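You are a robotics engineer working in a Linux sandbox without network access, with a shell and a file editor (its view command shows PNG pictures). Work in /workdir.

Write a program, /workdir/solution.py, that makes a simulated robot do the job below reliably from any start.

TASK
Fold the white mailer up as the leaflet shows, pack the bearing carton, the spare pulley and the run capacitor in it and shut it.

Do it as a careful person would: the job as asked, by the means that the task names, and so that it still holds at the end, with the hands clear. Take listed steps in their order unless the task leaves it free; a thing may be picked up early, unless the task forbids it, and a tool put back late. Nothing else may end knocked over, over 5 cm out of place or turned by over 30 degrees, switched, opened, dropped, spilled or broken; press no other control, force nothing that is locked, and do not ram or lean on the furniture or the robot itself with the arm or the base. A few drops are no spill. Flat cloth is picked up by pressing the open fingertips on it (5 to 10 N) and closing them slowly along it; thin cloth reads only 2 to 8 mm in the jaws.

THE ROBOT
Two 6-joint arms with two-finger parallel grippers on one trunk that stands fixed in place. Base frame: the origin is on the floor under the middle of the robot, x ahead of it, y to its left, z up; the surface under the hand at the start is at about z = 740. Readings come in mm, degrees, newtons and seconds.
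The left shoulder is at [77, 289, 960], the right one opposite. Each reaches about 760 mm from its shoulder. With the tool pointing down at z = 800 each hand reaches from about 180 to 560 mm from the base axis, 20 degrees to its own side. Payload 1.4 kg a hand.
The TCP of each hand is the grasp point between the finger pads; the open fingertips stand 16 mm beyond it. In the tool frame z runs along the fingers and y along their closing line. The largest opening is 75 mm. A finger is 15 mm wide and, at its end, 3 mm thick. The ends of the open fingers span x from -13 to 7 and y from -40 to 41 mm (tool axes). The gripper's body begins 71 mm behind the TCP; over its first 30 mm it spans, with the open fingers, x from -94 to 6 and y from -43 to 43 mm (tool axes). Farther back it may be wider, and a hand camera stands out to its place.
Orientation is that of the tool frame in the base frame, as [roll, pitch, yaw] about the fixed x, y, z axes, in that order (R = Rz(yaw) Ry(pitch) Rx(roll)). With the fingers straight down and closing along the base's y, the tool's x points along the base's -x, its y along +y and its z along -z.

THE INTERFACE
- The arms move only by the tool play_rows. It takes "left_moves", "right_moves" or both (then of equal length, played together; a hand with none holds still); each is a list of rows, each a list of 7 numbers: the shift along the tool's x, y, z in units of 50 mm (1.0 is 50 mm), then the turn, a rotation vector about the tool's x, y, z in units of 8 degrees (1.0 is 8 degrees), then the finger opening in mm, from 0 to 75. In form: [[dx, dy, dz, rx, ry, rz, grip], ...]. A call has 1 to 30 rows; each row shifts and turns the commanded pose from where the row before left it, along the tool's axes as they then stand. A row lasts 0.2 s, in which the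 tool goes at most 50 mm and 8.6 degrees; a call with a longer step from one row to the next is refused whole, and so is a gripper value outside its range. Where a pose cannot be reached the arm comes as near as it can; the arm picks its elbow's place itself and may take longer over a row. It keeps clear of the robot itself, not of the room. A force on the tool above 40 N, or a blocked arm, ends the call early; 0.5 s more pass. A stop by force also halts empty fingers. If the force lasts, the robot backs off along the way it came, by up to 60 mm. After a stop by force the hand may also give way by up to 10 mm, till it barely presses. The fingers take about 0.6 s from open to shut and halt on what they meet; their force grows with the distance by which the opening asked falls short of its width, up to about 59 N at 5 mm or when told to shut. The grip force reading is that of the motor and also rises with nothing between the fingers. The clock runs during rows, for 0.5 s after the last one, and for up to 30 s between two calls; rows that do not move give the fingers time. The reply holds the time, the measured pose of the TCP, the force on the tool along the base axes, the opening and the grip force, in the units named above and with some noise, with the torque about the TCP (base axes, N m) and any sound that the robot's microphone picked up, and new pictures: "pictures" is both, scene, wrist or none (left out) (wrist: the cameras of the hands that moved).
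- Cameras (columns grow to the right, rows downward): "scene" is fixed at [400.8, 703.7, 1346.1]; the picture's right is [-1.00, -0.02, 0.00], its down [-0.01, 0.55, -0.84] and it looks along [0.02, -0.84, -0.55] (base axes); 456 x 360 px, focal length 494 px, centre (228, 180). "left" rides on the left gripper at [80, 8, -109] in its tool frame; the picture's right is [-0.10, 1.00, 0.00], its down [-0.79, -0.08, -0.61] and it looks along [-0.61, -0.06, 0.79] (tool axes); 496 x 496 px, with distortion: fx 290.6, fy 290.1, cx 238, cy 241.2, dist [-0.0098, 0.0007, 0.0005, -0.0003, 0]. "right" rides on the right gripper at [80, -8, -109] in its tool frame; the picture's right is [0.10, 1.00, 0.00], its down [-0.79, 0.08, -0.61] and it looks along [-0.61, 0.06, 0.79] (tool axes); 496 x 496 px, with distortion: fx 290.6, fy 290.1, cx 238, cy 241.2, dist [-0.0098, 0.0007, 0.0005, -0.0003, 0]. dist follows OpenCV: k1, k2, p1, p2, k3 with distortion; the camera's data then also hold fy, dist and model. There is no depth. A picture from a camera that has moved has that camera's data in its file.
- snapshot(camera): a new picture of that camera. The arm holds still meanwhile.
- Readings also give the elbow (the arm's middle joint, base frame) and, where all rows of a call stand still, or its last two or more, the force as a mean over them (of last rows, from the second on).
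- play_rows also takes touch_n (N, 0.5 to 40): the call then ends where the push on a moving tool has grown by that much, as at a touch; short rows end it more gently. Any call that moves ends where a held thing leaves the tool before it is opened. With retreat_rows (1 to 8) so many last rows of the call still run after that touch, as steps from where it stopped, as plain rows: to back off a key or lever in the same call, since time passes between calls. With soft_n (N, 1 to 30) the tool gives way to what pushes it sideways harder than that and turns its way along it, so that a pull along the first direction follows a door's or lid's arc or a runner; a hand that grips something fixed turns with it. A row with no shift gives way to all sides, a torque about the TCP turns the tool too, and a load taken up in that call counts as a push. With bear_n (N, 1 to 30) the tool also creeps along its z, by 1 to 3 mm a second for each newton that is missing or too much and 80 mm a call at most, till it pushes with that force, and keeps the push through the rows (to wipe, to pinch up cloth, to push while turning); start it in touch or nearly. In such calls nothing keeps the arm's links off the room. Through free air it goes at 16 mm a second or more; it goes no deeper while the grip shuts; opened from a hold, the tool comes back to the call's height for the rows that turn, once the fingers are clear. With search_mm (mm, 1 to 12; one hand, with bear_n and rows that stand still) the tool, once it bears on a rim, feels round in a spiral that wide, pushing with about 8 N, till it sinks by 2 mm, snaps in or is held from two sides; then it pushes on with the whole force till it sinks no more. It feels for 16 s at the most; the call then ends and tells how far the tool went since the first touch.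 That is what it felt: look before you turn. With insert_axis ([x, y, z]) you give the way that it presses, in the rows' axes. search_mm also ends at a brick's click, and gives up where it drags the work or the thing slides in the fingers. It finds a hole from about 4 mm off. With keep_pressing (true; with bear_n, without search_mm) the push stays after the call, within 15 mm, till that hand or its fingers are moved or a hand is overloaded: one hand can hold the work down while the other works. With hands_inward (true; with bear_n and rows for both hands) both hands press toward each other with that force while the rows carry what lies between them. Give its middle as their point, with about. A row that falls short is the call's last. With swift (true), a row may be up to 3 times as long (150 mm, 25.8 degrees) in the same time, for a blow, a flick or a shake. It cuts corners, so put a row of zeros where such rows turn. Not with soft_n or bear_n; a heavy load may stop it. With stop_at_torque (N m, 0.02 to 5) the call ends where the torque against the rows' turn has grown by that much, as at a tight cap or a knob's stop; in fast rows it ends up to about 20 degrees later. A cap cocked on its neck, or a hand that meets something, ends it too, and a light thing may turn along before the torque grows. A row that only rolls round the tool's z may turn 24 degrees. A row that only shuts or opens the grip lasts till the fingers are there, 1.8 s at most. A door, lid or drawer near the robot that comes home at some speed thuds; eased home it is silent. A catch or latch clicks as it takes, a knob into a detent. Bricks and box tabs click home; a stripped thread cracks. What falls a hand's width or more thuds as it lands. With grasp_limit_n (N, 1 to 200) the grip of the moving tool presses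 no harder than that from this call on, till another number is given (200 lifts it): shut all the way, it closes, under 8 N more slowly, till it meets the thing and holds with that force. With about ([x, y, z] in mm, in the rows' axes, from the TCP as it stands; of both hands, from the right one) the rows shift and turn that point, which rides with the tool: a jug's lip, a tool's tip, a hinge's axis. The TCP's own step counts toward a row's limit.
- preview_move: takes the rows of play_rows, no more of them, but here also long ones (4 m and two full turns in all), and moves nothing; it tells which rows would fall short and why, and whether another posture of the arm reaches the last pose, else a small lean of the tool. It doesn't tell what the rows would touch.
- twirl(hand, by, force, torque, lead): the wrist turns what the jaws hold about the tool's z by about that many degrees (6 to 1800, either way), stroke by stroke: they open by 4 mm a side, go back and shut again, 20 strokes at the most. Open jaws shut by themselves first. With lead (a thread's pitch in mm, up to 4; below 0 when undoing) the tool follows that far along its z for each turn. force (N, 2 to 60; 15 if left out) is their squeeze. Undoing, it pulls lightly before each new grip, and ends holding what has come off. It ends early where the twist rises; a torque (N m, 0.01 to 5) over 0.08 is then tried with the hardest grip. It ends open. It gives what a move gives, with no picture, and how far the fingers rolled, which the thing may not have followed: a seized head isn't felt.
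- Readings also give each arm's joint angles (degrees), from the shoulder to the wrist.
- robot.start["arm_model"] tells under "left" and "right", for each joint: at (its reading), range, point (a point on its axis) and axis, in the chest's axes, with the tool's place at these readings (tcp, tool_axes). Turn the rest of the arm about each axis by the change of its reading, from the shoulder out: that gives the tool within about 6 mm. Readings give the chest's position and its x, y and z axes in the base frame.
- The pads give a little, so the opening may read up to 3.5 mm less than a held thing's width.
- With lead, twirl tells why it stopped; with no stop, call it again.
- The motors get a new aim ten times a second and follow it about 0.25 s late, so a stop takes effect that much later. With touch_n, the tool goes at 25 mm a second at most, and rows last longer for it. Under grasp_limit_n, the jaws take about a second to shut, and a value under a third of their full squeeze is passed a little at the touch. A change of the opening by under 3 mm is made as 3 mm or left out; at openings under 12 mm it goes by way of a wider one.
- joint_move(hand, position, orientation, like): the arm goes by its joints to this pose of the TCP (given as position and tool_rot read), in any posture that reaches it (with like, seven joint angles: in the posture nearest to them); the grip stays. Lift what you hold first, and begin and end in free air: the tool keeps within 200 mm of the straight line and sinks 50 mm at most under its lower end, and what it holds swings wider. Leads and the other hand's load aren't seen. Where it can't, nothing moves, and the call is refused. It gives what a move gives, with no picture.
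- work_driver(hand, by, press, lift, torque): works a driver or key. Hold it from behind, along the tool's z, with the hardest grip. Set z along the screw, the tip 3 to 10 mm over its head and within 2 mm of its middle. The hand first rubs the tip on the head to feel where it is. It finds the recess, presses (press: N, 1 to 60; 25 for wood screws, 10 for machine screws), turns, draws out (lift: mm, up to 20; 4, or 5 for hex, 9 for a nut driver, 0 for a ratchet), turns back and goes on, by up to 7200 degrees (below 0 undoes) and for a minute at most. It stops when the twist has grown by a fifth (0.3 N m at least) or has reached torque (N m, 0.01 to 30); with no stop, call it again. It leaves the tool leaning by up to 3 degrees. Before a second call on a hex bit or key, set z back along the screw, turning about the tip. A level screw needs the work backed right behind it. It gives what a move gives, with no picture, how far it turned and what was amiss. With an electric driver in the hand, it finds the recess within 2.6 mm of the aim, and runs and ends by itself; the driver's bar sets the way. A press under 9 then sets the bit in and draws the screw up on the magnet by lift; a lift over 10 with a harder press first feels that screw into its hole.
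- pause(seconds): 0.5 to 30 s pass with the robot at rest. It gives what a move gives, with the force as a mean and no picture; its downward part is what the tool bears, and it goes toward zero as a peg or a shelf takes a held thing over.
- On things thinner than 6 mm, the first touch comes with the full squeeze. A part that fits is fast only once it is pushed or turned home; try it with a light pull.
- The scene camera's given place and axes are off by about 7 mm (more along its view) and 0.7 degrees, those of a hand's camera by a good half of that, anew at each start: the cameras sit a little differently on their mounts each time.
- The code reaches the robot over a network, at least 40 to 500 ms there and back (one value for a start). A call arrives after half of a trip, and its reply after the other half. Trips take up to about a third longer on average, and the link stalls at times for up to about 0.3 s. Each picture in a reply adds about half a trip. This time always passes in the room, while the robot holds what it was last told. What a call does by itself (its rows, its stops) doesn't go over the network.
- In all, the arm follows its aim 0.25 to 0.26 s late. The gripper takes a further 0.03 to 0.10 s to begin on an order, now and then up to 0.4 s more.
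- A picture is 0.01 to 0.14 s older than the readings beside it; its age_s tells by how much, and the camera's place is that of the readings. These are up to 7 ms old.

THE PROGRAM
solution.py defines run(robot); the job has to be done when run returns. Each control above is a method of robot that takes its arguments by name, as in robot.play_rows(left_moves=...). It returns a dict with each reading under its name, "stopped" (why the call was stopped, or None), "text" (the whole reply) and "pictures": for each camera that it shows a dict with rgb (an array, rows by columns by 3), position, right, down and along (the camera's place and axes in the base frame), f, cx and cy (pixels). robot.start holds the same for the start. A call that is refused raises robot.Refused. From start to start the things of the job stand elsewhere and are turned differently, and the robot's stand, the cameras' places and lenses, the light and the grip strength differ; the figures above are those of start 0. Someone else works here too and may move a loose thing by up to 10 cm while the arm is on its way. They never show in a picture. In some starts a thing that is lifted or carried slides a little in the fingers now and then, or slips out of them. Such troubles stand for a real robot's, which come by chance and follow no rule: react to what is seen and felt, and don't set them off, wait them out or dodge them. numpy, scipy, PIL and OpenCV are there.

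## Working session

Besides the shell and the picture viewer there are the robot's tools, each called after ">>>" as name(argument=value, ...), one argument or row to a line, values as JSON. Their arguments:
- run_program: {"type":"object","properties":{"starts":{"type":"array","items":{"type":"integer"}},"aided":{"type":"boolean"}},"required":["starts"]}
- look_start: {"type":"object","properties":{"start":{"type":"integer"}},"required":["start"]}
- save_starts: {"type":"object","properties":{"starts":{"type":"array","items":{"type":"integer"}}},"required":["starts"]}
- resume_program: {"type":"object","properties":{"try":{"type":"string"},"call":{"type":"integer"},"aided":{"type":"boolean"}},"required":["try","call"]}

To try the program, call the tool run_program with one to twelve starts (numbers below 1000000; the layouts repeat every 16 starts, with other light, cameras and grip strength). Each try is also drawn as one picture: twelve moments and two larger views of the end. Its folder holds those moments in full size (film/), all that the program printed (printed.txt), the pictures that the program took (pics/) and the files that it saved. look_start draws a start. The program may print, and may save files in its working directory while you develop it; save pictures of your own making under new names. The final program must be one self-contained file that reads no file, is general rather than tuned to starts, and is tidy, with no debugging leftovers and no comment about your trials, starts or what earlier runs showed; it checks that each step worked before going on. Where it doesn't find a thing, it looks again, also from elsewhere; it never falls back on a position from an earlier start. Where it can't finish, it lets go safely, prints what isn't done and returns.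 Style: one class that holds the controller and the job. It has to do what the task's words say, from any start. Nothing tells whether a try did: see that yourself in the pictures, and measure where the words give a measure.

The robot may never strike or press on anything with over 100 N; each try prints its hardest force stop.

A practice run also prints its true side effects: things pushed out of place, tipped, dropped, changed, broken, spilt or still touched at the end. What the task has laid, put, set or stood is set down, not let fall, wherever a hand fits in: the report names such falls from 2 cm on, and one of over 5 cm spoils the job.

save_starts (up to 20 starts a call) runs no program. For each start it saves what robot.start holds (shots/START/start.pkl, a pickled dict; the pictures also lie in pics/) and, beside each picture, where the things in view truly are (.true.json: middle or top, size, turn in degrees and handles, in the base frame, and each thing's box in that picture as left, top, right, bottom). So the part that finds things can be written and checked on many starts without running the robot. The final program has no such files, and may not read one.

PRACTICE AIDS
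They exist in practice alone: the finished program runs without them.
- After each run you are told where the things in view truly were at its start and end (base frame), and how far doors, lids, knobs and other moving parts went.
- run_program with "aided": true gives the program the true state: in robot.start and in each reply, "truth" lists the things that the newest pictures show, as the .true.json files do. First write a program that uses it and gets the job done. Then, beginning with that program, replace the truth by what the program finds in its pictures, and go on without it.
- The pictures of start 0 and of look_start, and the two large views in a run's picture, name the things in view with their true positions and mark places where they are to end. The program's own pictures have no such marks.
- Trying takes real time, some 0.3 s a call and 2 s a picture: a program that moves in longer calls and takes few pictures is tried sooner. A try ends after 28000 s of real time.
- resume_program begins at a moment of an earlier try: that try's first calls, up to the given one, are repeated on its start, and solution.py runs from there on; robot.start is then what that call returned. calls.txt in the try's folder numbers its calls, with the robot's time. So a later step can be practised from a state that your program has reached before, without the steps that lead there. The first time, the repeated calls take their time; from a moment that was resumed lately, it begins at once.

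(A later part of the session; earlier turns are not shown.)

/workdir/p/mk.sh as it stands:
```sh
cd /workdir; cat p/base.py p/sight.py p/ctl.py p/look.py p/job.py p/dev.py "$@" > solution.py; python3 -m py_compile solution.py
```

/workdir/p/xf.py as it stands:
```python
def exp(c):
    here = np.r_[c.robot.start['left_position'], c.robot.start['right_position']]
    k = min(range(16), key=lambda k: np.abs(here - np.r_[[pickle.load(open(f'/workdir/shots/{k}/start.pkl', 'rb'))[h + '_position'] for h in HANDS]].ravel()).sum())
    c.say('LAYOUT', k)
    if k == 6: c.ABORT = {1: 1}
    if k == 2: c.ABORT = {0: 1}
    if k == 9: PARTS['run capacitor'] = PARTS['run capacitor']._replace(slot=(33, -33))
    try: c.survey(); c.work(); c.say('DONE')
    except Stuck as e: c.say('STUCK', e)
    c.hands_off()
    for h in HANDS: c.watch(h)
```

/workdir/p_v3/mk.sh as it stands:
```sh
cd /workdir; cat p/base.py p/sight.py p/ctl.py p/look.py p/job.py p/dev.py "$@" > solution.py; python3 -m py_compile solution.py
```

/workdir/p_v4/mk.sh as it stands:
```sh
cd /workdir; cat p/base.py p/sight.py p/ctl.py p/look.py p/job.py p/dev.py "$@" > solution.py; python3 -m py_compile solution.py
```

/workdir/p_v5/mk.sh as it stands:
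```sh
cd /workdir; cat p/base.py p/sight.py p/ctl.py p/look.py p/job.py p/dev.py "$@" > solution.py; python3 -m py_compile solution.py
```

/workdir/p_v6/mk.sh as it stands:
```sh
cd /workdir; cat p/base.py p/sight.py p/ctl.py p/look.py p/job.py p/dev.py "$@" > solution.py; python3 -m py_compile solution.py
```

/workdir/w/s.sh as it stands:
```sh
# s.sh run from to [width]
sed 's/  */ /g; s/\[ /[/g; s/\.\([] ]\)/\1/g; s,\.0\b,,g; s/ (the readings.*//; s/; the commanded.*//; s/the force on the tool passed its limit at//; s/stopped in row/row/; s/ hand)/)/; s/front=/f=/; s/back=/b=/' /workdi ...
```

```bash
cd /workdir; sh p/mk.sh p/xf.py; rm -rf p_v7; cp -r p p_v7
```

```text
(no output)
```

>>> run_program(
  starts=[11,17,22,18,41,20,28,46,31],
  aided=true,
)

```text
start 11: the program ran to its end; ended at 1609 s after 644 calls; force stops 0; side effects: none; picture: runs/059_start11/film.png
truly, at the start (base frame, mm): white mailer middle [302.0, -190.0, 741.0], turned -124.0 degrees; bearing carton middle [586.0, -14.0, 749.0], turned -154.0 degrees; white mailer inside top [305.0, -192.0, 743.0], turned -124.0 degrees; spare pulley middle [628.0, -139.0, 749.0], turned -155.0 degrees; run capacitor middle [529.0, 109.0, 750.0], turned -173.0 degrees; white mailer back wall middle [377.0, -241.0, 741.0], turned to -0.0 degrees (shut 90.0, open 0.0); white mailer right back ear middle [311.0, -336.0, 741.0], turned to 0.0 degrees (shut 90.0, open 0.0); white mailer right outer wall middle [232.0, -294.0, 741.0], turned to -0.0 degrees (shut 90.0, open 0.0); white mailer front wall middle [227.0, -140.0, 741.0], turned to 0.0 degrees (shut 90.0, open 0.0); white mailer right wall top middle [213.0, -323.0, 741.0], turned to 0.0 degrees (shut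 90.0, open 0.0); white mailer lid middle [451.0, -290.0, 741.0], turned to -0.0 degrees (shut 90.0, open 0.0); white mailer left back ear middle [441.0, -144.0, 741.0], turned to 0.0 degrees (shut 90.0, open 0.0); white mailer right front ear middle [163.0, -237.0, 741.0], turned to -0.0 degrees (shut 90.0, open 0.0); white mailer left outer wall middle [372.0, -87.0, 741.0], turned to -0.0 degrees (shut 90.0, open 0.0); white mailer right lid wing middle [392.0, -378.0, 741.0], turned to 0.0 degrees (shut 90.0, open 0.0); white mailer right inner wall middle [193.0, -351.0, 741.0], turned to 0.0 degrees (shut 90.0, open 0.0)
truly, at the end (base frame, mm): white mailer right wall top middle [384.0, -244.0, 804.0], turned to 92.6 degrees (shut 90.0, open 0.0); white mailer left wall top middle [401.0, -64.0, 805.0], turned to 89.3 degrees (shut 90.0, open 0.0); white mailer right outer wall middle [384.0, -247.0, 773.0], turned to 89.6 degrees (shut 90.0, open 0.0); white mailer right lid wing middle [386.0, -234.0, 779.0], turned to 94.3 degrees (shut 90.0, open 0.0); white mailer right inner wall middle [385.0, -240.0, 773.0], turned to 86.7 degrees (shut 90.0, open 0.0); white mailer left outer wall middle [402.0, -61.0, 773.0], turned to 89.6 degrees (shut 90.0, open 0.0); white mailer left lid wing middle [401.0, -73.0, 779.0], turned to 91.2 degrees (shut 90.0, open 0.0); white mailer left inner wall middle [401.0, -68.0, 774.0], turned to 90.1 degrees (shut 90.0, open 0.0); white mailer lid middle [393.0, -154.0, 802.0], turned to 91.0 degrees (shut 90.0, open 0.0); white mailer front wall middle [334.0, -148.0, 773.0], turned to 89.2 degrees (shut 90.0, open 0.0); white mailer tuck flap middle [337.0, -149.0, 772.0], turned to 88.6 degrees (shut 90.0, open 0.0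); white mailer back wall middle [451.0, -160.0, 773.0], turned to 91.2 degrees (shut 90.0, open 0.0); leaflet middle [610.0, -441.0, 883.0], turned -132.0 degrees
truly, parts that move: white mailer back wall turns from 90 (shut) to 0 (open) degrees: -0 at the start, -0.1 to 91.2 on the way, 91.2 at the end; white mailer right back ear turns from 90 (shut) to 0 (open) degrees: 0 at the start, -0.2 to 157.2 on the way, 89.5 at the end; white mailer right outer wall turns from 90 (shut) to 0 (open) degrees: -0 at the start, -0.5 to 90.4 on the way, 89.6 at the end; white mailer front wall turns from 90 (shut) to 0 (open) degrees: 0 at the start, 0 to 148 on the way, 89.2 at the end; white mailer right wall top turns from 90 (shut) to 0 (open) degrees: 0 at the start, -0.1 to 99.3 on the way, 92.6 at the end; white mailer lid turns from 90 (shut) to 0 (open) degrees: -0 at the start, -1 to 91.1 on the way, 91 at the end; white mailer left back ear turns from 90 (shut) to 0 (open) degrees: 0 at the start, 0 to 156.6 on the way, 89.5 at the end; white mailer right front ear turns from 90 (shut) to 0 (open) degrees: -0 at the start, -24.2 to 163.3 on the way, 89.5 at the end

start 17: the program ran to its end; ended at 1688 s after 676 calls; force stops 1, the hardest at 40 N; side effects: none; picture: runs/059_start17/film.png
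truly, at the start (base frame, mm): white mailer middle [318.0, -241.0, 741.0], turned -138.0 degrees; bearing carton middle [566.0, 23.0, 749.0], turned -176.0 degrees; white mailer inside top [321.0, -244.0, 743.0], turned -138.0 degrees; spare pulley middle [551.0, -172.0, 749.0], turned -57.0 degrees; run capacitor middle [691.0, -114.0, 750.0], turned -2.0 degrees; white mailer back wall middle [378.0, -309.0, 741.0], turned to -0.0 degrees (shut 90.0, open 0.0); white mailer right outer wall middle [225.0, -324.0, 741.0], turned to -0.0 degrees (shut 90.0, open 0.0); white mailer right back ear middle [291.0, -385.0, 741.0], turned to 0.0 degrees (shut 90.0, open 0.0); white mailer right wall top middle [199.0, -347.0, 741.0], turned to 0.0 degrees (shut 90.0, open 0.0); white mailer front wall middle [258.0, -174.0, 741.0], turned to 0.0 degrees (shut 90.0, open 0.0); white mailer right front ear middle [172.0, -252.0, 741.0], turned to -0.0 degrees (shut 90.0, open 0.0); white mailer left front ear middle [345.0, -97.0, 741.0], turned to -0.0 degrees (shut 90.0, open 0.0); white mailer right inner wall middle [173.0, -370.0, 741.0], turned to 0.0 degrees (shut 90.0, open 0.0); white mailer lid middle [438.0, -375.0, 741.0], turned to -0.0 degrees (shut 90.0, open 0.0); white mailer right lid wing middle [359.0, -445.0, 741.0], turned to 0.0 degrees (shut 90.0, open 0.0); white mailer left back ear middle [464.0, -230.0, 741.0], turned to 0.0 degrees (shut 90.0, open 0.0)
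truly, at the end (base frame, mm): white mailer right wall top middle [378.0, -265.0, 804.0], turned to 92.6 degrees (shut 90.0, open 0.0); white mailer right outer wall middle [378.0, -268.0, 773.0], turned to 89.6 degrees (shut 90.0, open 0.0); white mailer right lid wing middle [380.0, -256.0, 779.0], turned to 93.0 degrees (shut 90.0, open 0.0); white mailer right inner wall middle [379.0, -261.0, 773.0], turned to 86.8 degrees (shut 90.0, open 0.0); white mailer left wall top middle [401.0, -86.0, 804.0], turned to 91.3 degrees (shut 90.0, open 0.0); white mailer lid middle [390.0, -175.0, 802.0], turned to 91.1 degrees (shut 90.0, open 0.0); white mailer left outer wall middle [402.0, -83.0, 773.0], turned to 89.6 degrees (shut 90.0, open 0.0); white mailer front wall middle [331.0, -168.0, 773.0], turned to 89.2 degrees (shut 90.0, open 0.0); white mailer tuck flap middle [334.0, -168.0, 772.0], turned to 88.5 degrees (shut 90.0, open 0.0); white mailer left lid wing middle [401.0, -94.0, 779.0], turned to 90.6 degrees (shut 90.0, open 0.0); white mailer left inner wall middle [401.0, -90.0, 773.0], turned to 88.0 degrees (shut 90.0, open 0.0); white mailer back wall middle [448.0, -183.0, 773.0], turned to 91.2 degrees (shut 90.0, open 0.0); leaflet middle [580.0, -540.0, 883.0], turned -137.0 degrees
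truly, parts that move: white mailer back wall turns from 90 (shut) to 0 (open) degrees: -0 at the start, -0.1 to 91.2 on the way, 91.2 at the end; white mailer right outer wall turns from 90 (shut) to 0 (open) degrees: -0 at the start, -0 to 90.4 on the way, 89.6 at the end; white mailer right back ear turns from 90 (shut) to 0 (open) degrees: 0 at the start, 0 to 159.2 on the way, 89.5 at the end; white mailer right wall top turns from 90 (shut) to 0 (open) degrees: 0 at the start, 0 to 99.5 on the way, 92.6 at the end; white mailer front wall turns from 90 (shut) to 0 (open) degrees: 0 at the start, 0 to 148.3 on the way, 89.2 at the end; white mailer right front ear turns from 90 (shut) to 0 (open) degrees: -0 at the start, -23.9 to 158.4 on the way, 89.5 at the end; white mailer left front ear turns from 90 (shut) to 0 (open) degrees: -0 at the start, -24 to 146.4 on the way, 89.5 at the end; white mailer right inner wall turns from 90 (shut) to 0 (open) degrees: 0 at the start, 0 to 110.8 on the way, 86.8 at the end

start 22: the program ran to its end; ended at 2074 s after 859 calls; force stops 1, the hardest at 40 N; side effects: sk pulley on the floor; picture: runs/059_start22/film.png
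truly, at the start (base frame, mm): white mailer middle [330.0, -189.0, 741.0], turned -158.0 degrees; bearing carton middle [659.0, -232.0, 749.0], turned -117.0 degrees; white mailer inside top [332.0, -193.0, 743.0], turned -158.0 degrees; spare pulley middle [633.0, -75.0, 749.0], turned -42.0 degrees; run capacitor middle [514.0, 59.0, 750.0], turned 7.0 degrees; white mailer back wall middle [364.0, -273.0, 741.0], turned to -0.0 degrees (shut 90.0, open 0.0); white mailer right back ear middle [256.0, -316.0, 741.0], turned to 0.0 degrees (shut 90.0, open 0.0); white mailer right outer wall middle [214.0, -237.0, 741.0], turned to -0.0 degrees (shut 90.0, open 0.0); white mailer right wall top middle [182.0, -250.0, 741.0], turned to 0.0 degrees (shut 90.0, open 0.0); white mailer front wall middle [296.0, -106.0, 741.0], turned to 0.0 degrees (shut 90.0, open 0.0); white mailer lid middle [398.0, -355.0, 741.0], turned to -0.0 degrees (shut 90.0, open 0.0); white mailer right front ear middle [189.0, -151.0, 741.0], turned to -0.0 degrees (shut 90.0, open 0.0); white mailer right lid wing middle [301.0, -396.0, 741.0], turned to 0.0 degrees (shut 90.0, open 0.0); white mailer left back ear middle [471.0, -228.0, 741.0], turned to 0.0 degrees (shut 90.0, open 0.0); white mailer left outer wall middle [446.0, -142.0, 741.0], turned to -0.0 degrees (shut 90.0, open 0.0); white mailer left lid wing middle [496.0, -316.0, 741.0], turned to 0.0 degrees (shut 90.0, open 0.0)
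truly, at the end (base frame, mm): white mailer middle [391.0, -130.0, 741.0], turned -98.0 degrees; bearing carton middle [385.0, -96.0, 752.0], turned -97.0 degrees; white mailer inside top [395.0, -131.0, 743.0], turned -98.0 degrees; run capacitor middle [363.0, -159.0, 753.0], turned 82.0 degrees; white mailer right lid wing middle [437.0, -243.0, 863.0], turned to 0.2 degrees (shut 90.0, open 0.0); white mailer right wall top middle [379.0, -220.0, 804.0], turned to 92.7 degrees (shut 90.0, open 0.0); white mailer tuck flap middle [452.0, -138.0, 947.0], turned to 0.0 degrees (shut 90.0, open 0.0); white mailer left lid wing middle [465.0, -34.0, 863.0], turned to 0.5 degrees (shut 90.0, open 0.0); white mailer right outer wall middle [379.0, -223.0, 773.0], turned to 89.6 degrees (shut 90.0, open 0.0); white mailer right inner wall middle [380.0, -216.0, 773.0], turned to 86.6 degrees (shut 90.0, open 0.0); white mailer left wall top middle [404.0, -41.0, 805.0], turned to 88.7 degrees (shut 90.0, open 0.0); white mailer lid middle [451.0, -138.0, 862.0], turned to -0.2 degrees (shut 90.0, open 0.0); white mailer left outer wall middle [404.0, -37.0, 773.0], turned to 89.6 degrees (shut 90.0, open 0.0); white mailer left inner wall middle [403.0, -45.0, 774.0], turned to 90.7 degrees (shut 90.0, open 0.0); white mailer front wall middle [333.0, -122.0, 773.0], turned to 89.5 degrees (shut 90.0, open 0.0); white mailer back wall middle [450.0, -138.0, 773.0], turned to 89.4 degrees (shut 90.0, open 0.0)
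truly, parts that move: white mailer back wall turns from 90 (shut) to 0 (open) degrees: -0 at the start, -0.2 to 91.1 on the way, 89.4 at the end; white mailer right back ear turns from 90 (shut) to 0 (open) degrees: 0 at the start, 0 to 156.2 on the way, 89.5 at the end; white mailer right outer wall turns from 90 (shut) to 0 (open) degrees: -0 at the start, -0.1 to 90.4 on the way, 89.6 at the end; white mailer right wall top turns from 90 (shut) to 0 (open) degrees: 0 at the start, 0 to 98.3 on the way, 92.7 at the end; white mailer front wall turns from 90 (shut) to 0 (open) degrees: 0 at the start, 0 to 149.5 on the way, 89.5 at the end; white mailer lid turns from 90 (shut) to 0 (open) degrees: -0 at the start, -0.4 to 0.2 on the way, -0.2 at the end; white mailer right front ear turns from 90 (shut) to 0 (open) degrees: -0 at the start, -27.8 to 157.1 on the way, 89.5 at the end; white mailer right lid wing turns from 90 (shut) to 0 (open) degrees: 0 at the start, 0 to 0.4 on the way, 0.2 at the end

start 18: the program ran to its end; ended at 1678 s after 596 calls; force stops 1, the hardest at 40 N; side effects: none; picture: runs/059_start18/film.png
truly, at the start (base frame, mm): white mailer middle [320.0, -343.0, 741.0], turned -118.0 degrees; bearing carton middle [552.0, -261.0, 749.0], turned 9.0 degrees; white mailer inside top [323.0, -345.0, 743.0], turned -118.0 degrees; spare pulley middle [681.0, -288.0, 749.0], turned -32.0 degrees; run capacitor middle [576.0, 7.0, 750.0], turned -114.0 degrees; white mailer left front ear middle [295.0, -198.0, 741.0], turned to -0.0 degrees (shut 90.0, open 0.0); white mailer front wall middle [240.0, -301.0, 741.0], turned to 0.0 degrees (shut 90.0, open 0.0); white mailer left inner wall middle [410.0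, -171.0, 741.0], turned to 0.0 degrees (shut 90.0, open 0.0); white mailer left wall top middle [394.0, -201.0, 741.0], turned to 0.0 degrees (shut 90.0, open 0.0); white mailer left outer wall middle [378.0, -232.0, 741.0], turned to -0.0 degrees (shut 90.0, open 0.0); white mailer right front ear middle [186.0, -404.0, 741.0], turned to -0.0 degrees (shut 90.0, open 0.0); white mailer back wall middle [400.0, -385.0, 741.0], turned to -0.0 degrees (shut 90.0, open 0.0); white mailer right outer wall middle [261.0, -453.0, 741.0], turned to -0.0 degrees (shut 90.0, open 0.0); white mailer left back ear middle [453.0, -282.0, 741.0], turned to 0.0 degrees (shut 90.0, open 0.0); white mailer right wall top middle [245.0, -484.0, 741.0], turned to 0.0 degrees (shut 90.0, open 0.0); white mailer right back ear middle [344.0, -487.0, 741.0], turned to 0.0 degrees (shut 90.0, open 0.0)
truly, at the end (base frame, mm): white mailer middle [391.0, -161.0, 741.0], turned -101.0 degrees; bearing carton middle [637.0, -299.0, 749.0], turned -8.0 degrees; white mailer inside top [395.0, -162.0, 743.0], turned -101.0 degrees; spare pulley middle [617.0, -433.0, 749.0], turned 34.0 degrees; run capacitor middle [576.0, 7.0, 750.0], turned -114.0 degrees; white mailer left inner wall middle [413.0, -45.0, 814.0], turned to 75.1 degrees (shut 90.0, open 0.0); white mailer right front ear middle [339.0, -245.0, 774.0], turned to 85.9 degrees (shut 90.0, open 0.0); white mailer right inner wall middle [355.0, -352.0, 742.0], turned to 0.4 degrees (shut 90.0, open 0.0); white mailer right wall top middle [361.0, -319.0, 742.0], turned to 0.3 degrees (shut 90.0, open 0.0); white mailer left wall top middle [417.0, -25.0, 789.0], turned to 15.6 degrees (shut 90.0, open 0.0); white mailer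 right outer wall middle [368.0, -284.0, 742.0], turned to 0.2 degrees (shut 90.0, open 0.0); white mailer right back ear middle [435.0, -265.0, 781.0], turned to 80.6 degrees (shut 90.0, open 0.0); white mailer left front ear middle [373.0, -63.0, 774.0], turned to 81.8 degrees (shut 90.0, open 0.0); white mailer left outer wall middle [412.0, -48.0, 764.0], turned to 45.4 degrees (shut 90.0, open 0.0); white mailer right lid wing middle [514.0, -292.0, 827.0], turned to 0.2 degrees (shut 90.0, open 0.0); white mailer left back ear middle [469.0, -82.0, 781.0], turned to 83.8 degrees (shut 90.0, open 0.0)
truly, parts that move: white mailer left front ear turns from 90 (shut) to 0 (open) degrees: -0 at the start, -27 to 144.8 on the way, 81.8 at the end; white mailer front wall turns from 90 (shut) to 0 (open) degrees: 0 at the start, 0 to 148.9 on the way, 85.4 at the end; white mailer left inner wall turns from 90 (shut) to 0 (open) degrees: 0 at the start, -0.1 to 135.2 on the way, 75.1 at the end; white mailer left wall top turns from 90 (shut) to 0 (open) degrees: 0 at the start, -0.1 to 76.4 on the way, 15.6 at the end; white mailer left outer wall turns from 90 (shut) to 0 (open) degrees: -0 at the start, -0 to 91.5 on the way, 45.4 at the end; white mailer right front ear turns from 90 (shut) to 0 (open) degrees: -0 at the start, -27 to 161.7 on the way, 85.9 at the end; white mailer back wall turns from 90 (shut) to 0 (open) degrees: -0 at the start, -0.1 to 92.1 on the way, 44.9 at the end; white mailer right outer wall turns from 90 (shut) to 0 (open) degrees: -0 at the start, -12.4 to 6.9 on the way, 0.2 at the end

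start 41: the program ran to its end; ended at 2231 s after 765 calls; force stops 2, the hardest at 40 N; side effects: none; picture: runs/059_start41/film.png
truly, at the start (base frame, mm): white mailer middle [326.0, -196.0, 741.0], turned -162.0 degrees; bearing carton middle [663.0, -6.0, 749.0], turned -21.0 degrees; white mailer inside top [327.0, -199.0, 743.0], turned -162.0 degrees; spare pulley middle [735.0, -198.0, 749.0], turned 52.0 degrees; run capacitor middle [614.0, 66.0, 750.0], turned -118.0 degrees; white mailer back wall middle [353.0, -282.0, 741.0], turned to -0.0 degrees (shut 90.0, open 0.0); white mailer left back ear middle [463.0, -245.0, 741.0], turned to 0.0 degrees (shut 90.0, open 0.0); white mailer left outer wall middle [444.0, -157.0, 741.0], turned to -0.0 degrees (shut 90.0, open 0.0); white mailer lid middle [381.0, -366.0, 741.0], turned to -0.0 degrees (shut 90.0, open 0.0); white mailer right back ear middle [242.0, -316.0, 741.0], turned to 0.0 degrees (shut 90.0, open 0.0); white mailer front wall middle [298.0, -110.0, 741.0], turned to 0.0 degrees (shut 90.0, open 0.0); white mailer right outer wall middle [207.0, -234.0, 741.0], turned to -0.0 degrees (shut 90.0, open 0.0); white mailer left wall top middle [478.0, -147.0, 741.0], turned to 0.0 degrees (shut 90.0, open 0.0); white mailer left lid wing middle [481.0, -335.0, 741.0], turned to 0.0 degrees (shut 90.0, open 0.0); white mailer left front ear middle [409.0, -75.0, 741.0], turned to -0.0 degrees (shut 90.0, open 0.0); white mailer right wall top middle [173.0, -245.0, 741.0], turned to 0.0 degrees (shut 90.0, open 0.0)
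truly, at the end (base frame, mm): white mailer right wall top middle [343.0, -220.0, 804.0], turned to 92.4 degrees (shut 90.0, open 0.0); white mailer right outer wall middle [342.0, -223.0, 773.0], turned to 89.6 degrees (shut 90.0, open 0.0); white mailer right lid wing middle [346.0, -210.0, 779.0], turned to 94.6 degrees (shut 90.0, open 0.0); white mailer right inner wall middle [344.0, -216.0, 773.0], turned to 86.9 degrees (shut 90.0, open 0.0); white mailer left wall top middle [395.0, -47.0, 805.0], turned to 90.1 degrees (shut 90.0, open 0.0); white mailer lid middle [369.0, -134.0, 802.0], turned to 91.0 degrees (shut 90.0, open 0.0); white mailer left outer wall middle [396.0, -44.0, 773.0], turned to 89.6 degrees (shut 90.0, open 0.0); white mailer left lid wing middle [392.0, -56.0, 779.0], turned to 92.6 degrees (shut 90.0, open 0.0); white mailer left inner wall middle [393.0, -51.0, 774.0], turned to 89.3 degrees (shut 90.0, open 0.0); white mailer front wall middle [312.0, -116.0, 773.0], turned to 89.2 degrees (shut 90.0, open 0.0); white mailer tuck flap middle [315.0, -117.0, 772.0], turned to 88.6 degrees (shut 90.0, open 0.0); white mailer back wall middle [424.0, -150.0, 773.0], turned to 91.2 degrees (shut 90.0, open 0.0); leaflet middle [604.0, -513.0, 883.0], turned -137.0 degrees
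truly, parts that move: white mailer back wall turns from 90 (shut) to 0 (open) degrees: -0 at the start, -0.3 to 91.2 on the way, 91.2 at the end; white mailer left back ear turns from 90 (shut) to 0 (open) degrees: 0 at the start, 0 to 157.2 on the way, 89.5 at the end; white mailer left outer wall turns from 90 (shut) to 0 (open) degrees: -0 at the start, -0 to 90.5 on the way, 89.6 at the end; white mailer lid turns from 90 (shut) to 0 (open) degrees: -0 at the start, -2.3 to 91.1 on the way, 91 at the end; white mailer right back ear turns from 90 (shut) to 0 (open) degrees: 0 at the start, -0.3 to 158.9 on the way, 89.5 at the end; white mailer front wall turns from 90 (shut) to 0 (open) degrees: 0 at the start, 0 to 149.9 on the way, 89.2 at the end; white mailer right outer wall turns from 90 (shut) to 0 (open) degrees: -0 at the start, -0 to 90.4 on the way, 89.6 at the end; white mailer left wall top turns from 90 (shut) to 0 (open) degrees: 0 at the start, 0 to 98.3 on the way, 90.1 at the end

start 20: the program ran to its end; ended at 2176 s after 823 calls; force stops 0; side effects: none; picture: runs/059_start20/film.png
truly, at the start (base frame, mm): white mailer middle [317.0, 68.0, 741.0], turned -61.0 degrees; bearing carton middle [414.0, 365.0, 749.0], turned -73.0 degrees; white mailer inside top [320.0, 70.0, 743.0], turned -61.0 degrees; spare pulley middle [397.0, 460.0, 749.0], turned -124.0 degrees; run capacitor middle [531.0, 350.0, 750.0], turned 167.0 degrees; white mailer front wall middle [238.0, 23.0, 741.0], turned to 0.0 degrees (shut 90.0, open 0.0); white mailer right front ear middle [296.0, -77.0, 741.0], turned to -0.0 degrees (shut 90.0, open 0.0); white mailer right outer wall middle [378.0, -41.0, 741.0], turned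 to -0.0 degrees (shut 90.0, open 0.0); white mailer right wall top middle [395.0, -72.0, 741.0], turned to 0.0 degrees (shut 90.0, open 0.0); white mailer left front ear middle [182.0, 125.0, 741.0], turned to -0.0 degrees (shut 90.0, open 0.0); white mailer back wall middle [396.0, 112.0, 741.0], turned to -0.0 degrees (shut 90.0, open 0.0); white mailer left outer wall middle [255.0, 176.0, 741.0], turned to -0.0 degrees (shut 90.0, open 0.0); white mailer right inner wall middle [412.0, -101.0, 741.0], turned to 0.0 degrees (shut 90.0, open 0.0); white mailer right back ear middle [452.0, 10.0, 741.0], turned to 0.0 degrees (shut 90.0, open 0.0); white mailer left inner wall middle [221.0, 237.0, 741.0], turned to 0.0 degrees (shut 90.0, open 0.0); white mailer left wall top middle [238.0, 207.0, 741.0], turned to 0.0 degrees (shut 90.0, open 0.0)
truly, at the end (base frame, mm): white mailer middle [397.0, 139.0, 741.0], turned -82.0 degrees; white mailer left wall top middle [384.0, 228.0, 804.0], turned to 92.9 degrees (shut 90.0, open 0.0); white mailer right wall top middle [410.0, 50.0, 804.0], turned to 91.5 degrees (shut 90.0, open 0.0); white mailer left front ear middle [351.0, 223.0, 772.0], turned to 89.5 degrees (shut 90.0, open 0.0); white mailer left outer wall middle [384.0, 231.0, 773.0], turned to 89.6 degrees (shut 90.0, open 0.0); white mailer left lid wing middle [386.0, 218.0, 779.0], turned to 94.6 degrees (shut 90.0, open 0.0); white mailer left inner wall middle [385.0, 224.0, 773.0], turned to 86.4 degrees (shut 90.0, open 0.0); white mailer right outer wall middle [411.0, 46.0, 773.0], turned to 89.6 degrees (shut 90.0, open 0.0); white mailer right lid wing middle [410.0, 58.0, 779.0], turned to 91.6 degrees (shut 90.0, open 0.0); white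 mailer right inner wall middle [410.0, 53.0, 773.0], turned to 87.9 degrees (shut 90.0, open 0.0); white mailer lid middle [398.0, 139.0, 802.0], turned to 91.0 degrees (shut 90.0, open 0.0); white mailer front wall middle [338.0, 130.0, 773.0], turned to 89.2 degrees (shut 90.0, open 0.0); white mailer tuck flap middle [341.0, 131.0, 772.0], turned to 88.6 degrees (shut 90.0, open 0.0); white mailer back wall middle [455.0, 147.0, 773.0], turned to 91.2 degrees (shut 90.0, open 0.0); leaflet middle [689.0, 56.0, 883.0], turned -91.0 degrees
truly, parts that move: white mailer front wall turns from 90 (shut) to 0 (open) degrees: 0 at the start, 0 to 148.2 on the way, 89.2 at the end; white mailer right front ear turns from 90 (shut) to 0 (open) degrees: -0 at the start, -23.8 to 151.9 on the way, 89.5 at the end; white mailer right outer wall turns from 90 (shut) to 0 (open) degrees: -0 at the start, -0.9 to 91.3 on the way, 89.6 at the end; white mailer right wall top turns from 90 (shut) to 0 (open) degrees: 0 at the start, -0.1 to 98.1 on the way, 91.5 at the end; white mailer left front ear turns from 90 (shut) to 0 (open) degrees: -0 at the start, -23.8 to 157.1 on the way, 89.5 at the end; white mailer back wall turns from 90 (shut) to 0 (open) degrees: -0 at the start, -0.1 to 91.2 on the way, 91.2 at the end; white mailer left outer wall turns from 90 (shut) to 0 (open) degrees: -0 at the start, -0 to 90.4 on the way, 89.6 at the end; white mailer right inner wall turns from 90 (shut) to 0 (open) degrees: 0 at the start, -0.1 to 98.8 on the way, 87.9 at the end

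start 28: the program ran to its end; ended at 1560 s after 633 calls; force stops 0; side effects: none; picture: runs/059_start28/film.png
truly, at the start (base frame, mm): white mailer middle [271.0, 70.0, 741.0], turned -61.0 degrees; bearing carton middle [360.0, 411.0, 749.0], turned 175.0 degrees; white mailer inside top [275.0, 72.0, 743.0], turned -61.0 degrees; spare pulley middle [433.0, 299.0, 749.0], turned -64.0 degrees; run capacitor middle [277.0, 454.0, 750.0], turned -36.0 degrees; white mailer front wall middle [192.0, 27.0, 741.0], turned to 0.0 degrees (shut 90.0, open 0.0); white mailer right outer wall middle [332.0, -39.0, 741.0], turned to -0.0 degrees (shut 90.0, open 0.0); white mailer back wall middle [351.0, 114.0, 741.0], turned to -0.0 degrees (shut 90.0, open 0.0); white mailer right front ear middle [249.0, -74.0, 741.0], turned to -0.0 degrees (shut 90.0, open 0.0); white mailer right wall top middle [348.0, -70.0, 741.0], turned to 0.0 degrees (shut 90.0, open 0.0); white mailer right back ear middle [405.0, 12.0, 741.0], turned to 0.0 degrees (shut 90.0, open 0.0); white mailer left outer wall middle [211.0, 180.0, 741.0], turned to -0.0 degrees (shut 90.0, open 0.0); white mailer left front ear middle [137.0, 129.0, 741.0], turned to -0.0 degrees (shut 90.0, open 0.0); white mailer left back ear middle [293.0, 215.0, 741.0], turned to 0.0 degrees (shut 90.0, open 0.0); white mailer right inner wall middle [365.0, -100.0, 741.0], turned to 0.0 degrees (shut 90.0, open 0.0); white mailer left wall top middle [194.0, 210.0, 741.0], turned to 0.0 degrees (shut 90.0, open 0.0)
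truly, at the end (base frame, mm): white mailer middle [432.0, 133.0, 741.0], turned -89.0 degrees; bearing carton middle [416.0, 169.0, 752.0], turned -180.0 degrees; white mailer inside top [436.0, 133.0, 743.0], turned -89.0 degrees; spare pulley middle [458.0, 118.0, 752.0], turned -83.0 degrees; run capacitor middle [405.0, 99.0, 753.0], turned -83.0 degrees; white mailer left lid wing middle [443.0, 212.0, 848.0], turned to 96.8 degrees (shut 90.0, open 0.0); white mailer tuck flap middle [415.0, 132.0, 914.0], turned to 53.9 degrees (shut 90.0, open 0.0); white mailer right lid wing middle [446.0, 52.0, 848.0], turned to 92.4 degrees (shut 90.0, open 0.0); white mailer left wall top middle [430.0, 223.0, 804.0], turned to 92.8 degrees (shut 90.0, open 0.0); white mailer right wall top middle [434.0, 43.0, 804.0], turned to 92.2 degrees (shut 90.0, open 0.0); white mailer left outer wall middle [430.0, 226.0, 773.0], turned to 89.6 degrees (shut 90.0, open 0.0); white mailer left inner wall middle [430.0, 219.0, 773.0], turned to 86.6 degrees (shut 90.0, open 0.0); white mailer lid middle [466.0, 133.0, 857.0], turned to 23.4 degrees (shut 90.0, open 0.0); white mailer right outer wall middle [434.0, 39.0, 773.0], turned to 89.6 degrees (shut 90.0, open 0.0); white mailer right inner wall middle [434.0, 46.0, 773.0], turned to 87.1 degrees (shut 90.0, open 0.0); white mailer front wall middle [373.0, 132.0, 773.0], turned to 89.9 degrees (shut 90.0, open 0.0)
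truly, parts that move: white mailer front wall turns from 90 (shut) to 0 (open) degrees: 0 at the start, 0 to 148.6 on the way, 89.9 at the end; white mailer right outer wall turns from 90 (shut) to 0 (open) degrees: -0 at the start, -1.3 to 90.9 on the way, 89.6 at the end; white mailer back wall turns from 90 (shut) to 0 (open) degrees: -0 at the start, -0.4 to 91.2 on the way, 91.2 at the end; white mailer right front ear turns from 90 (shut) to 0 (open) degrees: -0 at the start, -26 to 148.8 on the way, 89.5 at the end; white mailer right wall top turns from 90 (shut) to 0 (open) degrees: 0 at the start, -0.2 to 96.3 on the way, 92.2 at the end; white mailer right back ear turns from 90 (shut) to 0 (open) degrees: 0 at the start, 0 to 157.8 on the way, 89.5 at the end; white mailer left outer wall turns from 90 (shut) to 0 (open) degrees: -0 at the start, -0 to 90.4 on the way, 89.6 at the end; white mailer left front ear turns from 90 (shut) to 0 (open) degrees: -0 at the start, -26 to 148.3 on the way, 89.5 at the end

start 46: the program ran to its end; ended at 1674 s after 735 calls; force stops 4, the hardest at 40 N; side effects: none; picture: runs/059_start46/film.png
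truly, at the start (base frame, mm): white mailer middle [319.0, -164.0, 741.0], turned -154.0 degrees; bearing carton middle [470.0, 22.0, 749.0], turned -8.0 degrees; white mailer inside top [320.0, -168.0, 743.0], turned -154.0 degrees; spare pulley middle [684.0, -68.0, 749.0], turned 121.0 degrees; run capacitor middle [587.0, -54.0, 750.0], turned -177.0 degrees; white mailer back wall middle [358.0, -246.0, 741.0], turned to -0.0 degrees (shut 90.0, open 0.0); white mailer lid middle [396.0, -326.0, 741.0], turned to -0.0 degrees (shut 90.0, open 0.0); white mailer right lid wing middle [302.0, -372.0, 741.0], turned to 0.0 degrees (shut 90.0, open 0.0); white mailer right back ear middle [253.0, -295.0, 741.0], turned to 0.0 degrees (shut 90.0, open 0.0); white mailer left lid wing middle [492.0, -281.0, 741.0], turned to 0.0 degrees (shut 90.0, open 0.0); white mailer tuck flap middle [433.0, -403.0, 741.0], turned to -0.0 degrees (shut 90.0, open 0.0); white mailer front wall middle [279.0, -83.0, 741.0], turned to 0.0 degrees (shut 90.0, open 0.0); white mailer left front ear middle [385.0, -33.0, 741.0], turned to -0.0 degrees (shut 90.0, open 0.0); white mailer left back ear middle [462.0, -194.0, 741.0], turned to 0.0 degrees (shut 90.0, open 0.0); white mailer right outer wall middle [206.0, -218.0, 741.0], turned to -0.0 degrees (shut 90.0, open 0.0); white mailer left outer wall middle [431.0, -110.0, 741.0], turned to -0.0 degrees (shut 90.0, open 0.0)
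truly, at the end (base frame, mm): white mailer right wall top middle [392.0, -234.0, 804.0], turned to 92.4 degrees (shut 90.0, open 0.0); white mailer right outer wall middle [392.0, -237.0, 773.0], turned to 89.6 degrees (shut 90.0, open 0.0); white mailer right lid wing middle [394.0, -224.0, 779.0], turned to 94.0 degrees (shut 90.0, open 0.0); white mailer right inner wall middle [393.0, -230.0, 773.0], turned to 86.9 degrees (shut 90.0, open 0.0); white mailer left wall top middle [418.0, -55.0, 805.0], turned to 90.3 degrees (shut 90.0, open 0.0); white mailer lid middle [405.0, -145.0, 802.0], turned to 91.1 degrees (shut 90.0, open 0.0); white mailer left outer wall middle [419.0, -52.0, 773.0], turned to 89.6 degrees (shut 90.0, open 0.0); white mailer left lid wing middle [417.0, -64.0, 779.0], turned to 91.7 degrees (shut 90.0, open 0.0); white mailer left inner wall middle [418.0, -59.0, 773.0], turned to 89.0 degrees (shut 90.0, open 0.0); white mailer front wall middle [346.0, -136.0, 773.0], turned to 89.2 degrees (shut 90.0, open 0.0); white mailer tuck flap middle [349.0, -136.0, 772.0], turned to 88.5 degrees (shut 90.0, open 0.0); white mailer back wall middle [463.0, -153.0, 773.0], turned to 91.2 degrees (shut 90.0, open 0.0); leaflet middle [613.0, -429.0, 883.0], turned -133.0 degrees
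truly, parts that move: white mailer back wall turns from 90 (shut) to 0 (open) degrees: -0 at the start, -0.3 to 92.3 on the way, 91.2 at the end; white mailer lid turns from 90 (shut) to 0 (open) degrees: -0 at the start, -0.6 to 91.1 on the way, 91.1 at the end; white mailer right lid wing turns from 90 (shut) to 0 (open) degrees: 0 at the start, 0 to 172 on the way, 94 at the end; white mailer right back ear turns from 90 (shut) to 0 (open) degrees: 0 at the start, -0.7 to 157.2 on the way, 89.5 at the end; white mailer left lid wing turns from 90 (shut) to 0 (open) degrees: 0 at the start, 0 to 171.7 on the way, 91.7 at the end; white mailer tuck flap turns from 90 (shut) to 0 (open) degrees: -0 at the start, -19.7 to 122.1 on the way, 88.5 at the end; white mailer front wall turns from 90 (shut) to 0 (open) degrees: 0 at the start, 0 to 148.8 on the way, 89.2 at the end; white mailer left front ear turns from 90 (shut) to 0 (open) degrees: -0 at the start, -25.4 to 153.6 on the way, 89.5 at the end

start 31: the program ran to its end; ended at 1599 s after 685 calls; force stops 1, the hardest at 40 N; side effects: none; picture: runs/059_start31/film.png
truly, at the start (base frame, mm): white mailer middle [285.0, 84.0, 741.0], turned -73.0 degrees; bearing carton middle [498.0, 456.0, 749.0], turned 144.0 degrees; white mailer inside top [289.0, 85.0, 743.0], turned -73.0 degrees; spare pulley middle [502.0, 301.0, 749.0], turned 152.0 degrees; run capacitor middle [323.0, 439.0, 750.0], turned 28.0 degrees; white mailer right outer wall middle [321.0, -36.0, 741.0], turned to -0.0 degrees (shut 90.0, open 0.0); white mailer right front ear middle [234.0, -53.0, 741.0], turned to -0.0 degrees (shut 90.0, open 0.0); white mailer right wall top middle [332.0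, -69.0, 741.0], turned to 0.0 degrees (shut 90.0, open 0.0); white mailer front wall middle [199.0, 58.0, 741.0], turned to 0.0 degrees (shut 90.0, open 0.0); white mailer right inner wall middle [341.0, -102.0, 741.0], turned to 0.0 degrees (shut 90.0, open 0.0); white mailer right back ear middle [404.0, -1.0, 741.0], turned to 0.0 degrees (shut 90.0, open 0.0); white mailer back wall middle [372.0, 110.0, 741.0], turned to -0.0 degrees (shut 90.0, open 0.0); white mailer left inner wall middle [229.0, 270.0, 741.0], turned to 0.0 degrees (shut 90.0, open 0.0); white mailer left wall top middle [239.0, 237.0, 741.0], turned to 0.0 degrees (shut 90.0, open 0.0); white mailer left front ear middle [166.0, 169.0, 741.0], turned to -0.0 degrees (shut 90.0, open 0.0); white mailer left back ear middle [337.0, 221.0, 741.0], turned to 0.0 degrees (shut 90.0, open 0.0)
truly, at the end (base frame, mm): white mailer middle [402.0, 143.0, 741.0], turned -82.0 degrees; white mailer left wall top middle [390.0, 232.0, 804.0], turned to 92.9 degrees (shut 90.0, open 0.0); white mailer left front ear middle [357.0, 228.0, 772.0], turned to 89.5 degrees (shut 90.0, open 0.0); white mailer left outer wall middle [389.0, 236.0, 773.0], turned to 89.6 degrees (shut 90.0, open 0.0); white mailer left lid wing middle [391.0, 224.0, 779.0], turned to 91.2 degrees (shut 90.0, open 0.0); white mailer left inner wall middle [390.0, 228.0, 773.0], turned to 86.4 degrees (shut 90.0, open 0.0); white mailer right wall top middle [414.0, 53.0, 804.0], turned to 90.5 degrees (shut 90.0, open 0.0); white mailer lid middle [402.0, 143.0, 802.0], turned to 91.1 degrees (shut 90.0, open 0.0); white mailer right outer wall middle [414.0, 50.0, 773.0], turned to 89.6 degrees (shut 90.0, open 0.0); white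 mailer right lid wing middle [413.0, 61.0, 779.0], turned to 89.1 degrees (shut 90.0, open 0.0); white mailer right inner wall middle [413.0, 57.0, 773.0], turned to 88.9 degrees (shut 90.0, open 0.0); white mailer front wall middle [343.0, 135.0, 773.0], turned to 89.2 degrees (shut 90.0, open 0.0); white mailer tuck flap middle [346.0, 135.0, 772.0], turned to 88.5 degrees (shut 90.0, open 0.0); white mailer back wall middle [459.0, 151.0, 773.0], turned to 91.2 degrees (shut 90.0, open 0.0); leaflet middle [708.0, 106.0, 883.0], turned -90.0 degrees
truly, parts that move: white mailer right outer wall turns from 90 (shut) to 0 (open) degrees: -0 at the start, -1 to 90.5 on the way, 89.6 at the end; white mailer right front ear turns from 90 (shut) to 0 (open) degrees: -0 at the start, -24.7 to 148.5 on the way, 89.5 at the end; white mailer right wall top turns from 90 (shut) to 0 (open) degrees: 0 at the start, -0.1 to 94 on the way, 90.5 at the end; white mailer front wall turns from 90 (shut) to 0 (open) degrees: 0 at the start, 0 to 148.2 on the way, 89.2 at the end; white mailer right inner wall turns from 90 (shut) to 0 (open) degrees: 0 at the start, -0.1 to 101.3 on the way, 88.9 at the end; white mailer right back ear turns from 90 (shut) to 0 (open) degrees: 0 at the start, 0 to 156.9 on the way, 89.5 at the end; white mailer back wall turns from 90 (shut) to 0 (open) degrees: -0 at the start, -0.1 to 92.1 on the way, 91.2 at the end; white mailer left inner wall turns from 90 (shut) to 0 (open) degrees: 0 at the start, 0 to 98.8 on the way, 86.4 at the end
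```

```bash
cd /workdir; for k in 11 17 22 18 41 20 28 46 31; do echo "--- $k"; grep -h "TROUBLE\|STUCK\|INSIDE\|SHIFT\|Error\|END" runs/059_start$k/out.txt | cut -c1-200 | uniq -c -f2 | head -12; done; sh w/s.sh 059_start28 560 900 170 | head -40
```

```text
--- 11
      1   INSIDE 536 {'bea': [-33, -17], 'spa': [18, 18], 'run': [35, -31]} true {'bea': [-34, -15, 10], 'spa': [19, 19, 10], 'run': [40, -33, 11]}
      1 END 644 1968s, in calls 1584s
--- 17
      1 TROUBLE 274 tilt the back wall up the right hand has no room
      1   INSIDE 572 {'bea': [-28, -18], 'spa': [15, 28], 'run': [35, -30]} true {'bea': [-30, -14, 10], 'spa': [17, 30, 10], 'run': [38, -24, 11]}
      1 END 676 2058s, in calls 1640s
--- 22
      1 TROUBLE 449 make the second side wall forced
      1   INSIDE 522 {} true {'run': [-342, 134, 8]}
      1   INSIDE 547 {} true {'bea': [69, 271, 8], 'run': [-284, 147, 8]}
      1   INSIDE 575 {'run': [32, -26]} true {'run': [32, -24, 11]}
      1   INSIDE 607 {'bea': [-32, -15], 'run': [39, -34]} true {'bea': [-33, -11, 10], 'spa': [-116, 18, -732], 'run': [33, -24, 11]}
      1 TROUBLE 613 pack the parts the spare pulley is not where it was
      1   INSIDE 622 {'bea': [-29, -15], 'run': [41, -29]} true {'bea': [-33, -11, 10], 'spa': [-117, 18, -732], 'run': [32, -24, 11]}
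      1 TROUBLE 628 pack the parts the spare pulley is not where it was
      1   INSIDE 639 {'bea': [-31, -10], 'run': [35, -32]} true {'bea': [-33, -11, 10], 'run': [33, -24, 12]}
      1 TROUBLE 646 pack the parts the spare pulley is not where it was
      1   INSIDE 655 {'bea': [-29, -13], 'run': [26, -23]} true {'bea': [-33, -11, 10], 'run': [32, -24, 11]}
      1 TROUBLE 662 pack the parts the spare pulley is not where it was
--- 18
      1 TROUBLE 341 make the first side wall forced
      1 TROUBLE 357 make the first side wall the bearing carton was not caught
      6 TROUBLE 415 make the first side wall the left hand has no room
      1 STUCK could not make the first side wall: the left hand has no room
      1 END 596 2155s, in calls 1593s
--- 41
      1 TROUBLE 126 fold the left back ear the right hand has no room
      1 TROUBLE 453 make the second side wall the mailer is not recognised
      1   INSIDE 558 {'bea': [-28, -15], 'spa': [20, 30]} true {'bea': [-31, -12, 10], 'spa': [20, 30, 10], 'run': [34, -35, 11]}
      1   INSIDE 564 {'bea': [-31, -16], 'spa': [18, 30], 'run': [30, -33]} true {'bea': [-31, -12, 10], 'spa': [20, 30, 10], 'run': [34, -35, 11]}
      1 END 765 2662s, in calls 2009s
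--- 20
      1 TROUBLE 332 tilt the back wall up the left hand has no room
      2 TROUBLE 448 make the first side wall the right hand has no room
      1   INSIDE 716 {'bea': [-34, -17], 'spa': [17, 23], 'run': [30, -28]} true {'bea': [-36, -14, 10], 'spa': [16, 26, 10], 'run': [31, -30, 11]}
      1 END 823 2509s, in calls 2041s
--- 28
      1   INSIDE 501 {'bea': [-36, -15], 'spa': [15, 28], 'run': [34, -30]} true {'bea': [-36, -14, 10], 'spa': [15, 27, 10], 'run': [35, -26, 11]}
      1 TROUBLE 601 shut the lid the right hand has no room
      2 TROUBLE 604 shut the lid the left hand has no room
      1 TROUBLE 611 shut the lid the right hand has no room
      1 TROUBLE 614 shut the lid the left hand has no room
      2 TROUBLE 618 shut the lid the right hand has no room
      1 TROUBLE 625 shut the lid the left hand has no room
      2 TROUBLE 629 shut the lid the right hand has no room
      1 STUCK could not shut the lid: the right hand has no room
      1 END 633 2014s, in calls 1495s
--- 46
      1   INSIDE 637 {'bea': [-32, -18], 'spa': [16, 29], 'run': [28, -31]} true {'bea': [-33, -16, 10], 'spa': [18, 28, 10], 'run': [32, -32, 12]}
      1 END 735 2084s, in calls 1731s
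--- 31
      1 TROUBLE 55 raise the front wall the left hand has no room
      1 TROUBLE 297 tilt the back wall up the left hand has no room
      1 TROUBLE 398 make the first side wall the right hand has no room
      1   INSIDE 571 {'bea': [-35, -17], 'spa': [20, 31], 'run': [30, -24]} true {'bea': [-34, -14, 10], 'spa': [21, 33, 10], 'run': [32, -28, 12]}
      1 END 685 2052s, in calls 1633s
# 565 r 5 [412 139 -85] f=90 b=90 tuck=36 lw=97 rw=92 g[2]
 plan l tucking q7 gap31 1 [1 33]
# 575 l 5 [412 139 -85] f=90 b=90 tuck=36 lw=97 rw=92 
# 588 l 2 [430 138 -86] f=90 b=91 lid=20 tuck=49 lw=97 rw=92 
 plan l tucking q7 gap38 1 [0 14]
# 600 l 2 [441 136 -89] f=90 b=91 lid=23 tuck=54 lw=97 rw=92 
 SLIDE 600 [396 135 -84]
TROUBLE 601 shut the lid the right hand has no room
# 604 l 2 [441 136 -89] f=90 b=92 lid=23 tuck=54 lw=97 rw=92 
 SLIDE 604 [396 135 -84]
TROUBLE 604 shut the lid the left hand has no room
# 607 l 2 [441 136 -89] f=90 b=91 lid=23 tuck=54 lw=97 rw=92 
 SLIDE 607 [396 135 -84]
TROUBLE 607 shut the lid the left hand has no room
# 610 l 2 [441 136 -89] f=90 b=91 lid=23 tuck=54 lw=97 rw=92 !! x:4 
 SLIDE 610 [396 135 -84]
TROUBLE 611 shut the lid the right hand has no room
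# 614 l 2 [441 136 -89] f=90 b=91 lid=23 tuck=54 lw=97 rw=92 !! x:4 
 SLIDE 614 [396 135 -84]
TROUBLE 614 shut the lid the left hand has no room
# 617 l 2 [441 136 -89] f=90 b=92 lid=23 tuck=54 lw=97 rw=92 
 SLIDE 617 [396 135 -84]
TROUBLE 618 shut the lid the right hand has no room
# 621 l 2 [441 136 -89] f=90 b=91 lid=23 tuck=54 lw=97 rw=92 
 SLIDE 621 [396 135 -84]
TROUBLE 622 shut the lid the right hand has no room
# 625 l 2 [441 136 -89] f=90 b=91 lid=23 tuck=54 lw=97 rw=92 
 SLIDE 625 [396 135 -84]
TROUBLE 625 shut the lid the left hand has no room
# 628 l 2 [441 136 -89] f=90 b=91 lid=23 tuck=54 lw=97 rw=92 
 SLIDE 628 [396 135 -84]
TROUBLE 629 shut the lid the right hand has no room
# 632 l 2 [441 136 -89] f=90 b=91 lid=23 tuck=54 lw=97 rw=92 
 SLIDE 632 [396 135 -84]
TROUBLE 633 shut the lid the right hand has no room
STUCK could not shut the lid: the right hand has no room
END 633 2014s, in calls 1495s
```

```bash
cd /workdir; sh w/s.sh 059_start22 430 612 190; grep -n "DRAG\|SEARCH\|SLIDE\|SURVEY" runs/059_start22/out.txt | head -12 | cut -c1-160
```

```text
# 434 r 2 [390 -200 -98] f=88 b=91 rfe=86 rbe=81 !! x:4 g[9]
 plan r rolling q3 gap-0 -1 [-15 49 18 23]
 T 442 roll [391 -200 -98] f=88 rfe=90 rbe=90 ro=89 rt=6 ri=5 {'lo': 0, 'ro': 0, 'front': 0}
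 T 445 roll0 [391 -200 -98] f=88 rfe=90 rbe=90 ro=90 rt=45 ri=11 {'lo': 0, 'ro': 0, 'front': 0}
 T 448 roll1 [391 -200 -98] f=88 rfe=90 rbe=90 ro=90 rt=84 ri=9 {'lo': 0, 'ro': 0, 'front': 0}
TROUBLE 449 make the second side wall forced
# 454 l 2 [393 -198 -98] f=88 b=89 rfe=87 rbe=85 ro=50 rt=44 !! rt:-10 ri:10 run:12/66 
 SEARCH 468 ['spa'] 8 
 plan l holding_side q21 gap23 -1 [-5 25]
# 472 l 2 [393 -198 -98] f=88 b=89 rfe=86 rbe=86 ro=50 rt=35 ri=11 run:5/12 
# 480 r 3 [393 -199 -98] f=88 b=89 rfe=86 rbe=86 ro=49 rt=44 ri=11 !! x:4 rt:-8 run:5/12 g[9]
 plan r rolling q6 gap1 -1 [-8 49 12 35]
 T 487 roll [393 -199 -98] f=88 b=89 rfe=89 rbe=89 ro=85 rt=44 {'lo': 0, 'ro': 2, 'front': 0, 'back': 0}
 T 490 roll0 [399 -187 -97] f=88 b=89 rfe=90 rbe=90 ro=90 rt=45 {'lo': 0, 'ro': 0, 'front': 0, 'back': 0}
 T 493 roll1 [401 -183 -97] f=88 b=89 rfe=90 rbe=90 ro=90 rt=84 ri=6 {'lo': 0, 'ro': 0, 'front': 0, 'back': 0}
 T 497 roll3 [401 -183 -97] f=88 b=89 rfe=89 ro=88 rt=98 ri=22 {'lo': 0, 'ro': 0, 'front': 0, 'back': 0}
TXT 499 row 4 (right): the held thing left the tool
TXT 508 heard: click, click
# 514 r 2 [402 -195 -97] f=89 b=90 run:5/18 g[9, 10]
 INSIDE 522 {} true {'run': [-342, 134, 8]}
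 SEARCH 530 ['spa'] 8 run:18/-84
 SLIDE 530 [396 -135 -96]
 plan r sliding q40 gap31 -1 [0 0]
# 533 r 2 [403 -195 -97] f=89 b=89 run:18/-84 
# 540 r 2 [397 -136 -97] f=90 b=89 run:18/-84 g[2]
 INSIDE 547 {} true {'bea': [69, 271, 8], 'run': [-284, 147, 8]}
 SEARCH 554 ['spa'] 8 
 plan l carrying q5 gap1 (180, -1) [38 -7]
# 558 l 2 [397 -136 -97] f=90 b=89 
# 568 l 2 [392 -137 -97] f=90 b=89 g[47]
 INSIDE 575 {'run': [32, -26]} true {'run': [32, -24, 11]}
 SEARCH 582 ['spa'] 8 
 plan r carrying q6 gap0 (270, -1) [37 -2]
# 589 r 3 [392 -137 -97] f=90 b=89 spa? 
# 600 r 2 [391 -133 -98] f=90 b=89 spa? g[50]
 INSIDE 607 {'bea': [-32, -15], 'run': [39, -34]} true {'bea': [-33, -11, 10], 'spa': [-116, 18, -732], 'run': [33, -24, 11]}
3:  SEARCH 40 ['spa'] 2 
4:SURVEY 40 [ 329.9 -190.9 -158.2] ref [ 0.7  0.4 -0.5] room -136 [-642.5  327.5 -147.5  352.5 -197.5]  91s
33:  DRAG 126 spare pulley [637. -80.] [416.  19.]
37:  SLIDE 141 [ 364. -195. -144.]
58:  SLIDE 191 [ 364. -180. -140.]
91:  SLIDE 279 [ 388. -195.  -96.]
96:  SEARCH 303 ['spa'] 8 spa?
103:  SEARCH 339 ['spa'] 8 
110:  SEARCH 377 ['spa'] 8 
133:  SEARCH 468 ['spa'] 8 
147:  SEARCH 530 ['spa'] 8 run:18/-84
148:  SLIDE 530 [ 396. -135.  -96.]
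```

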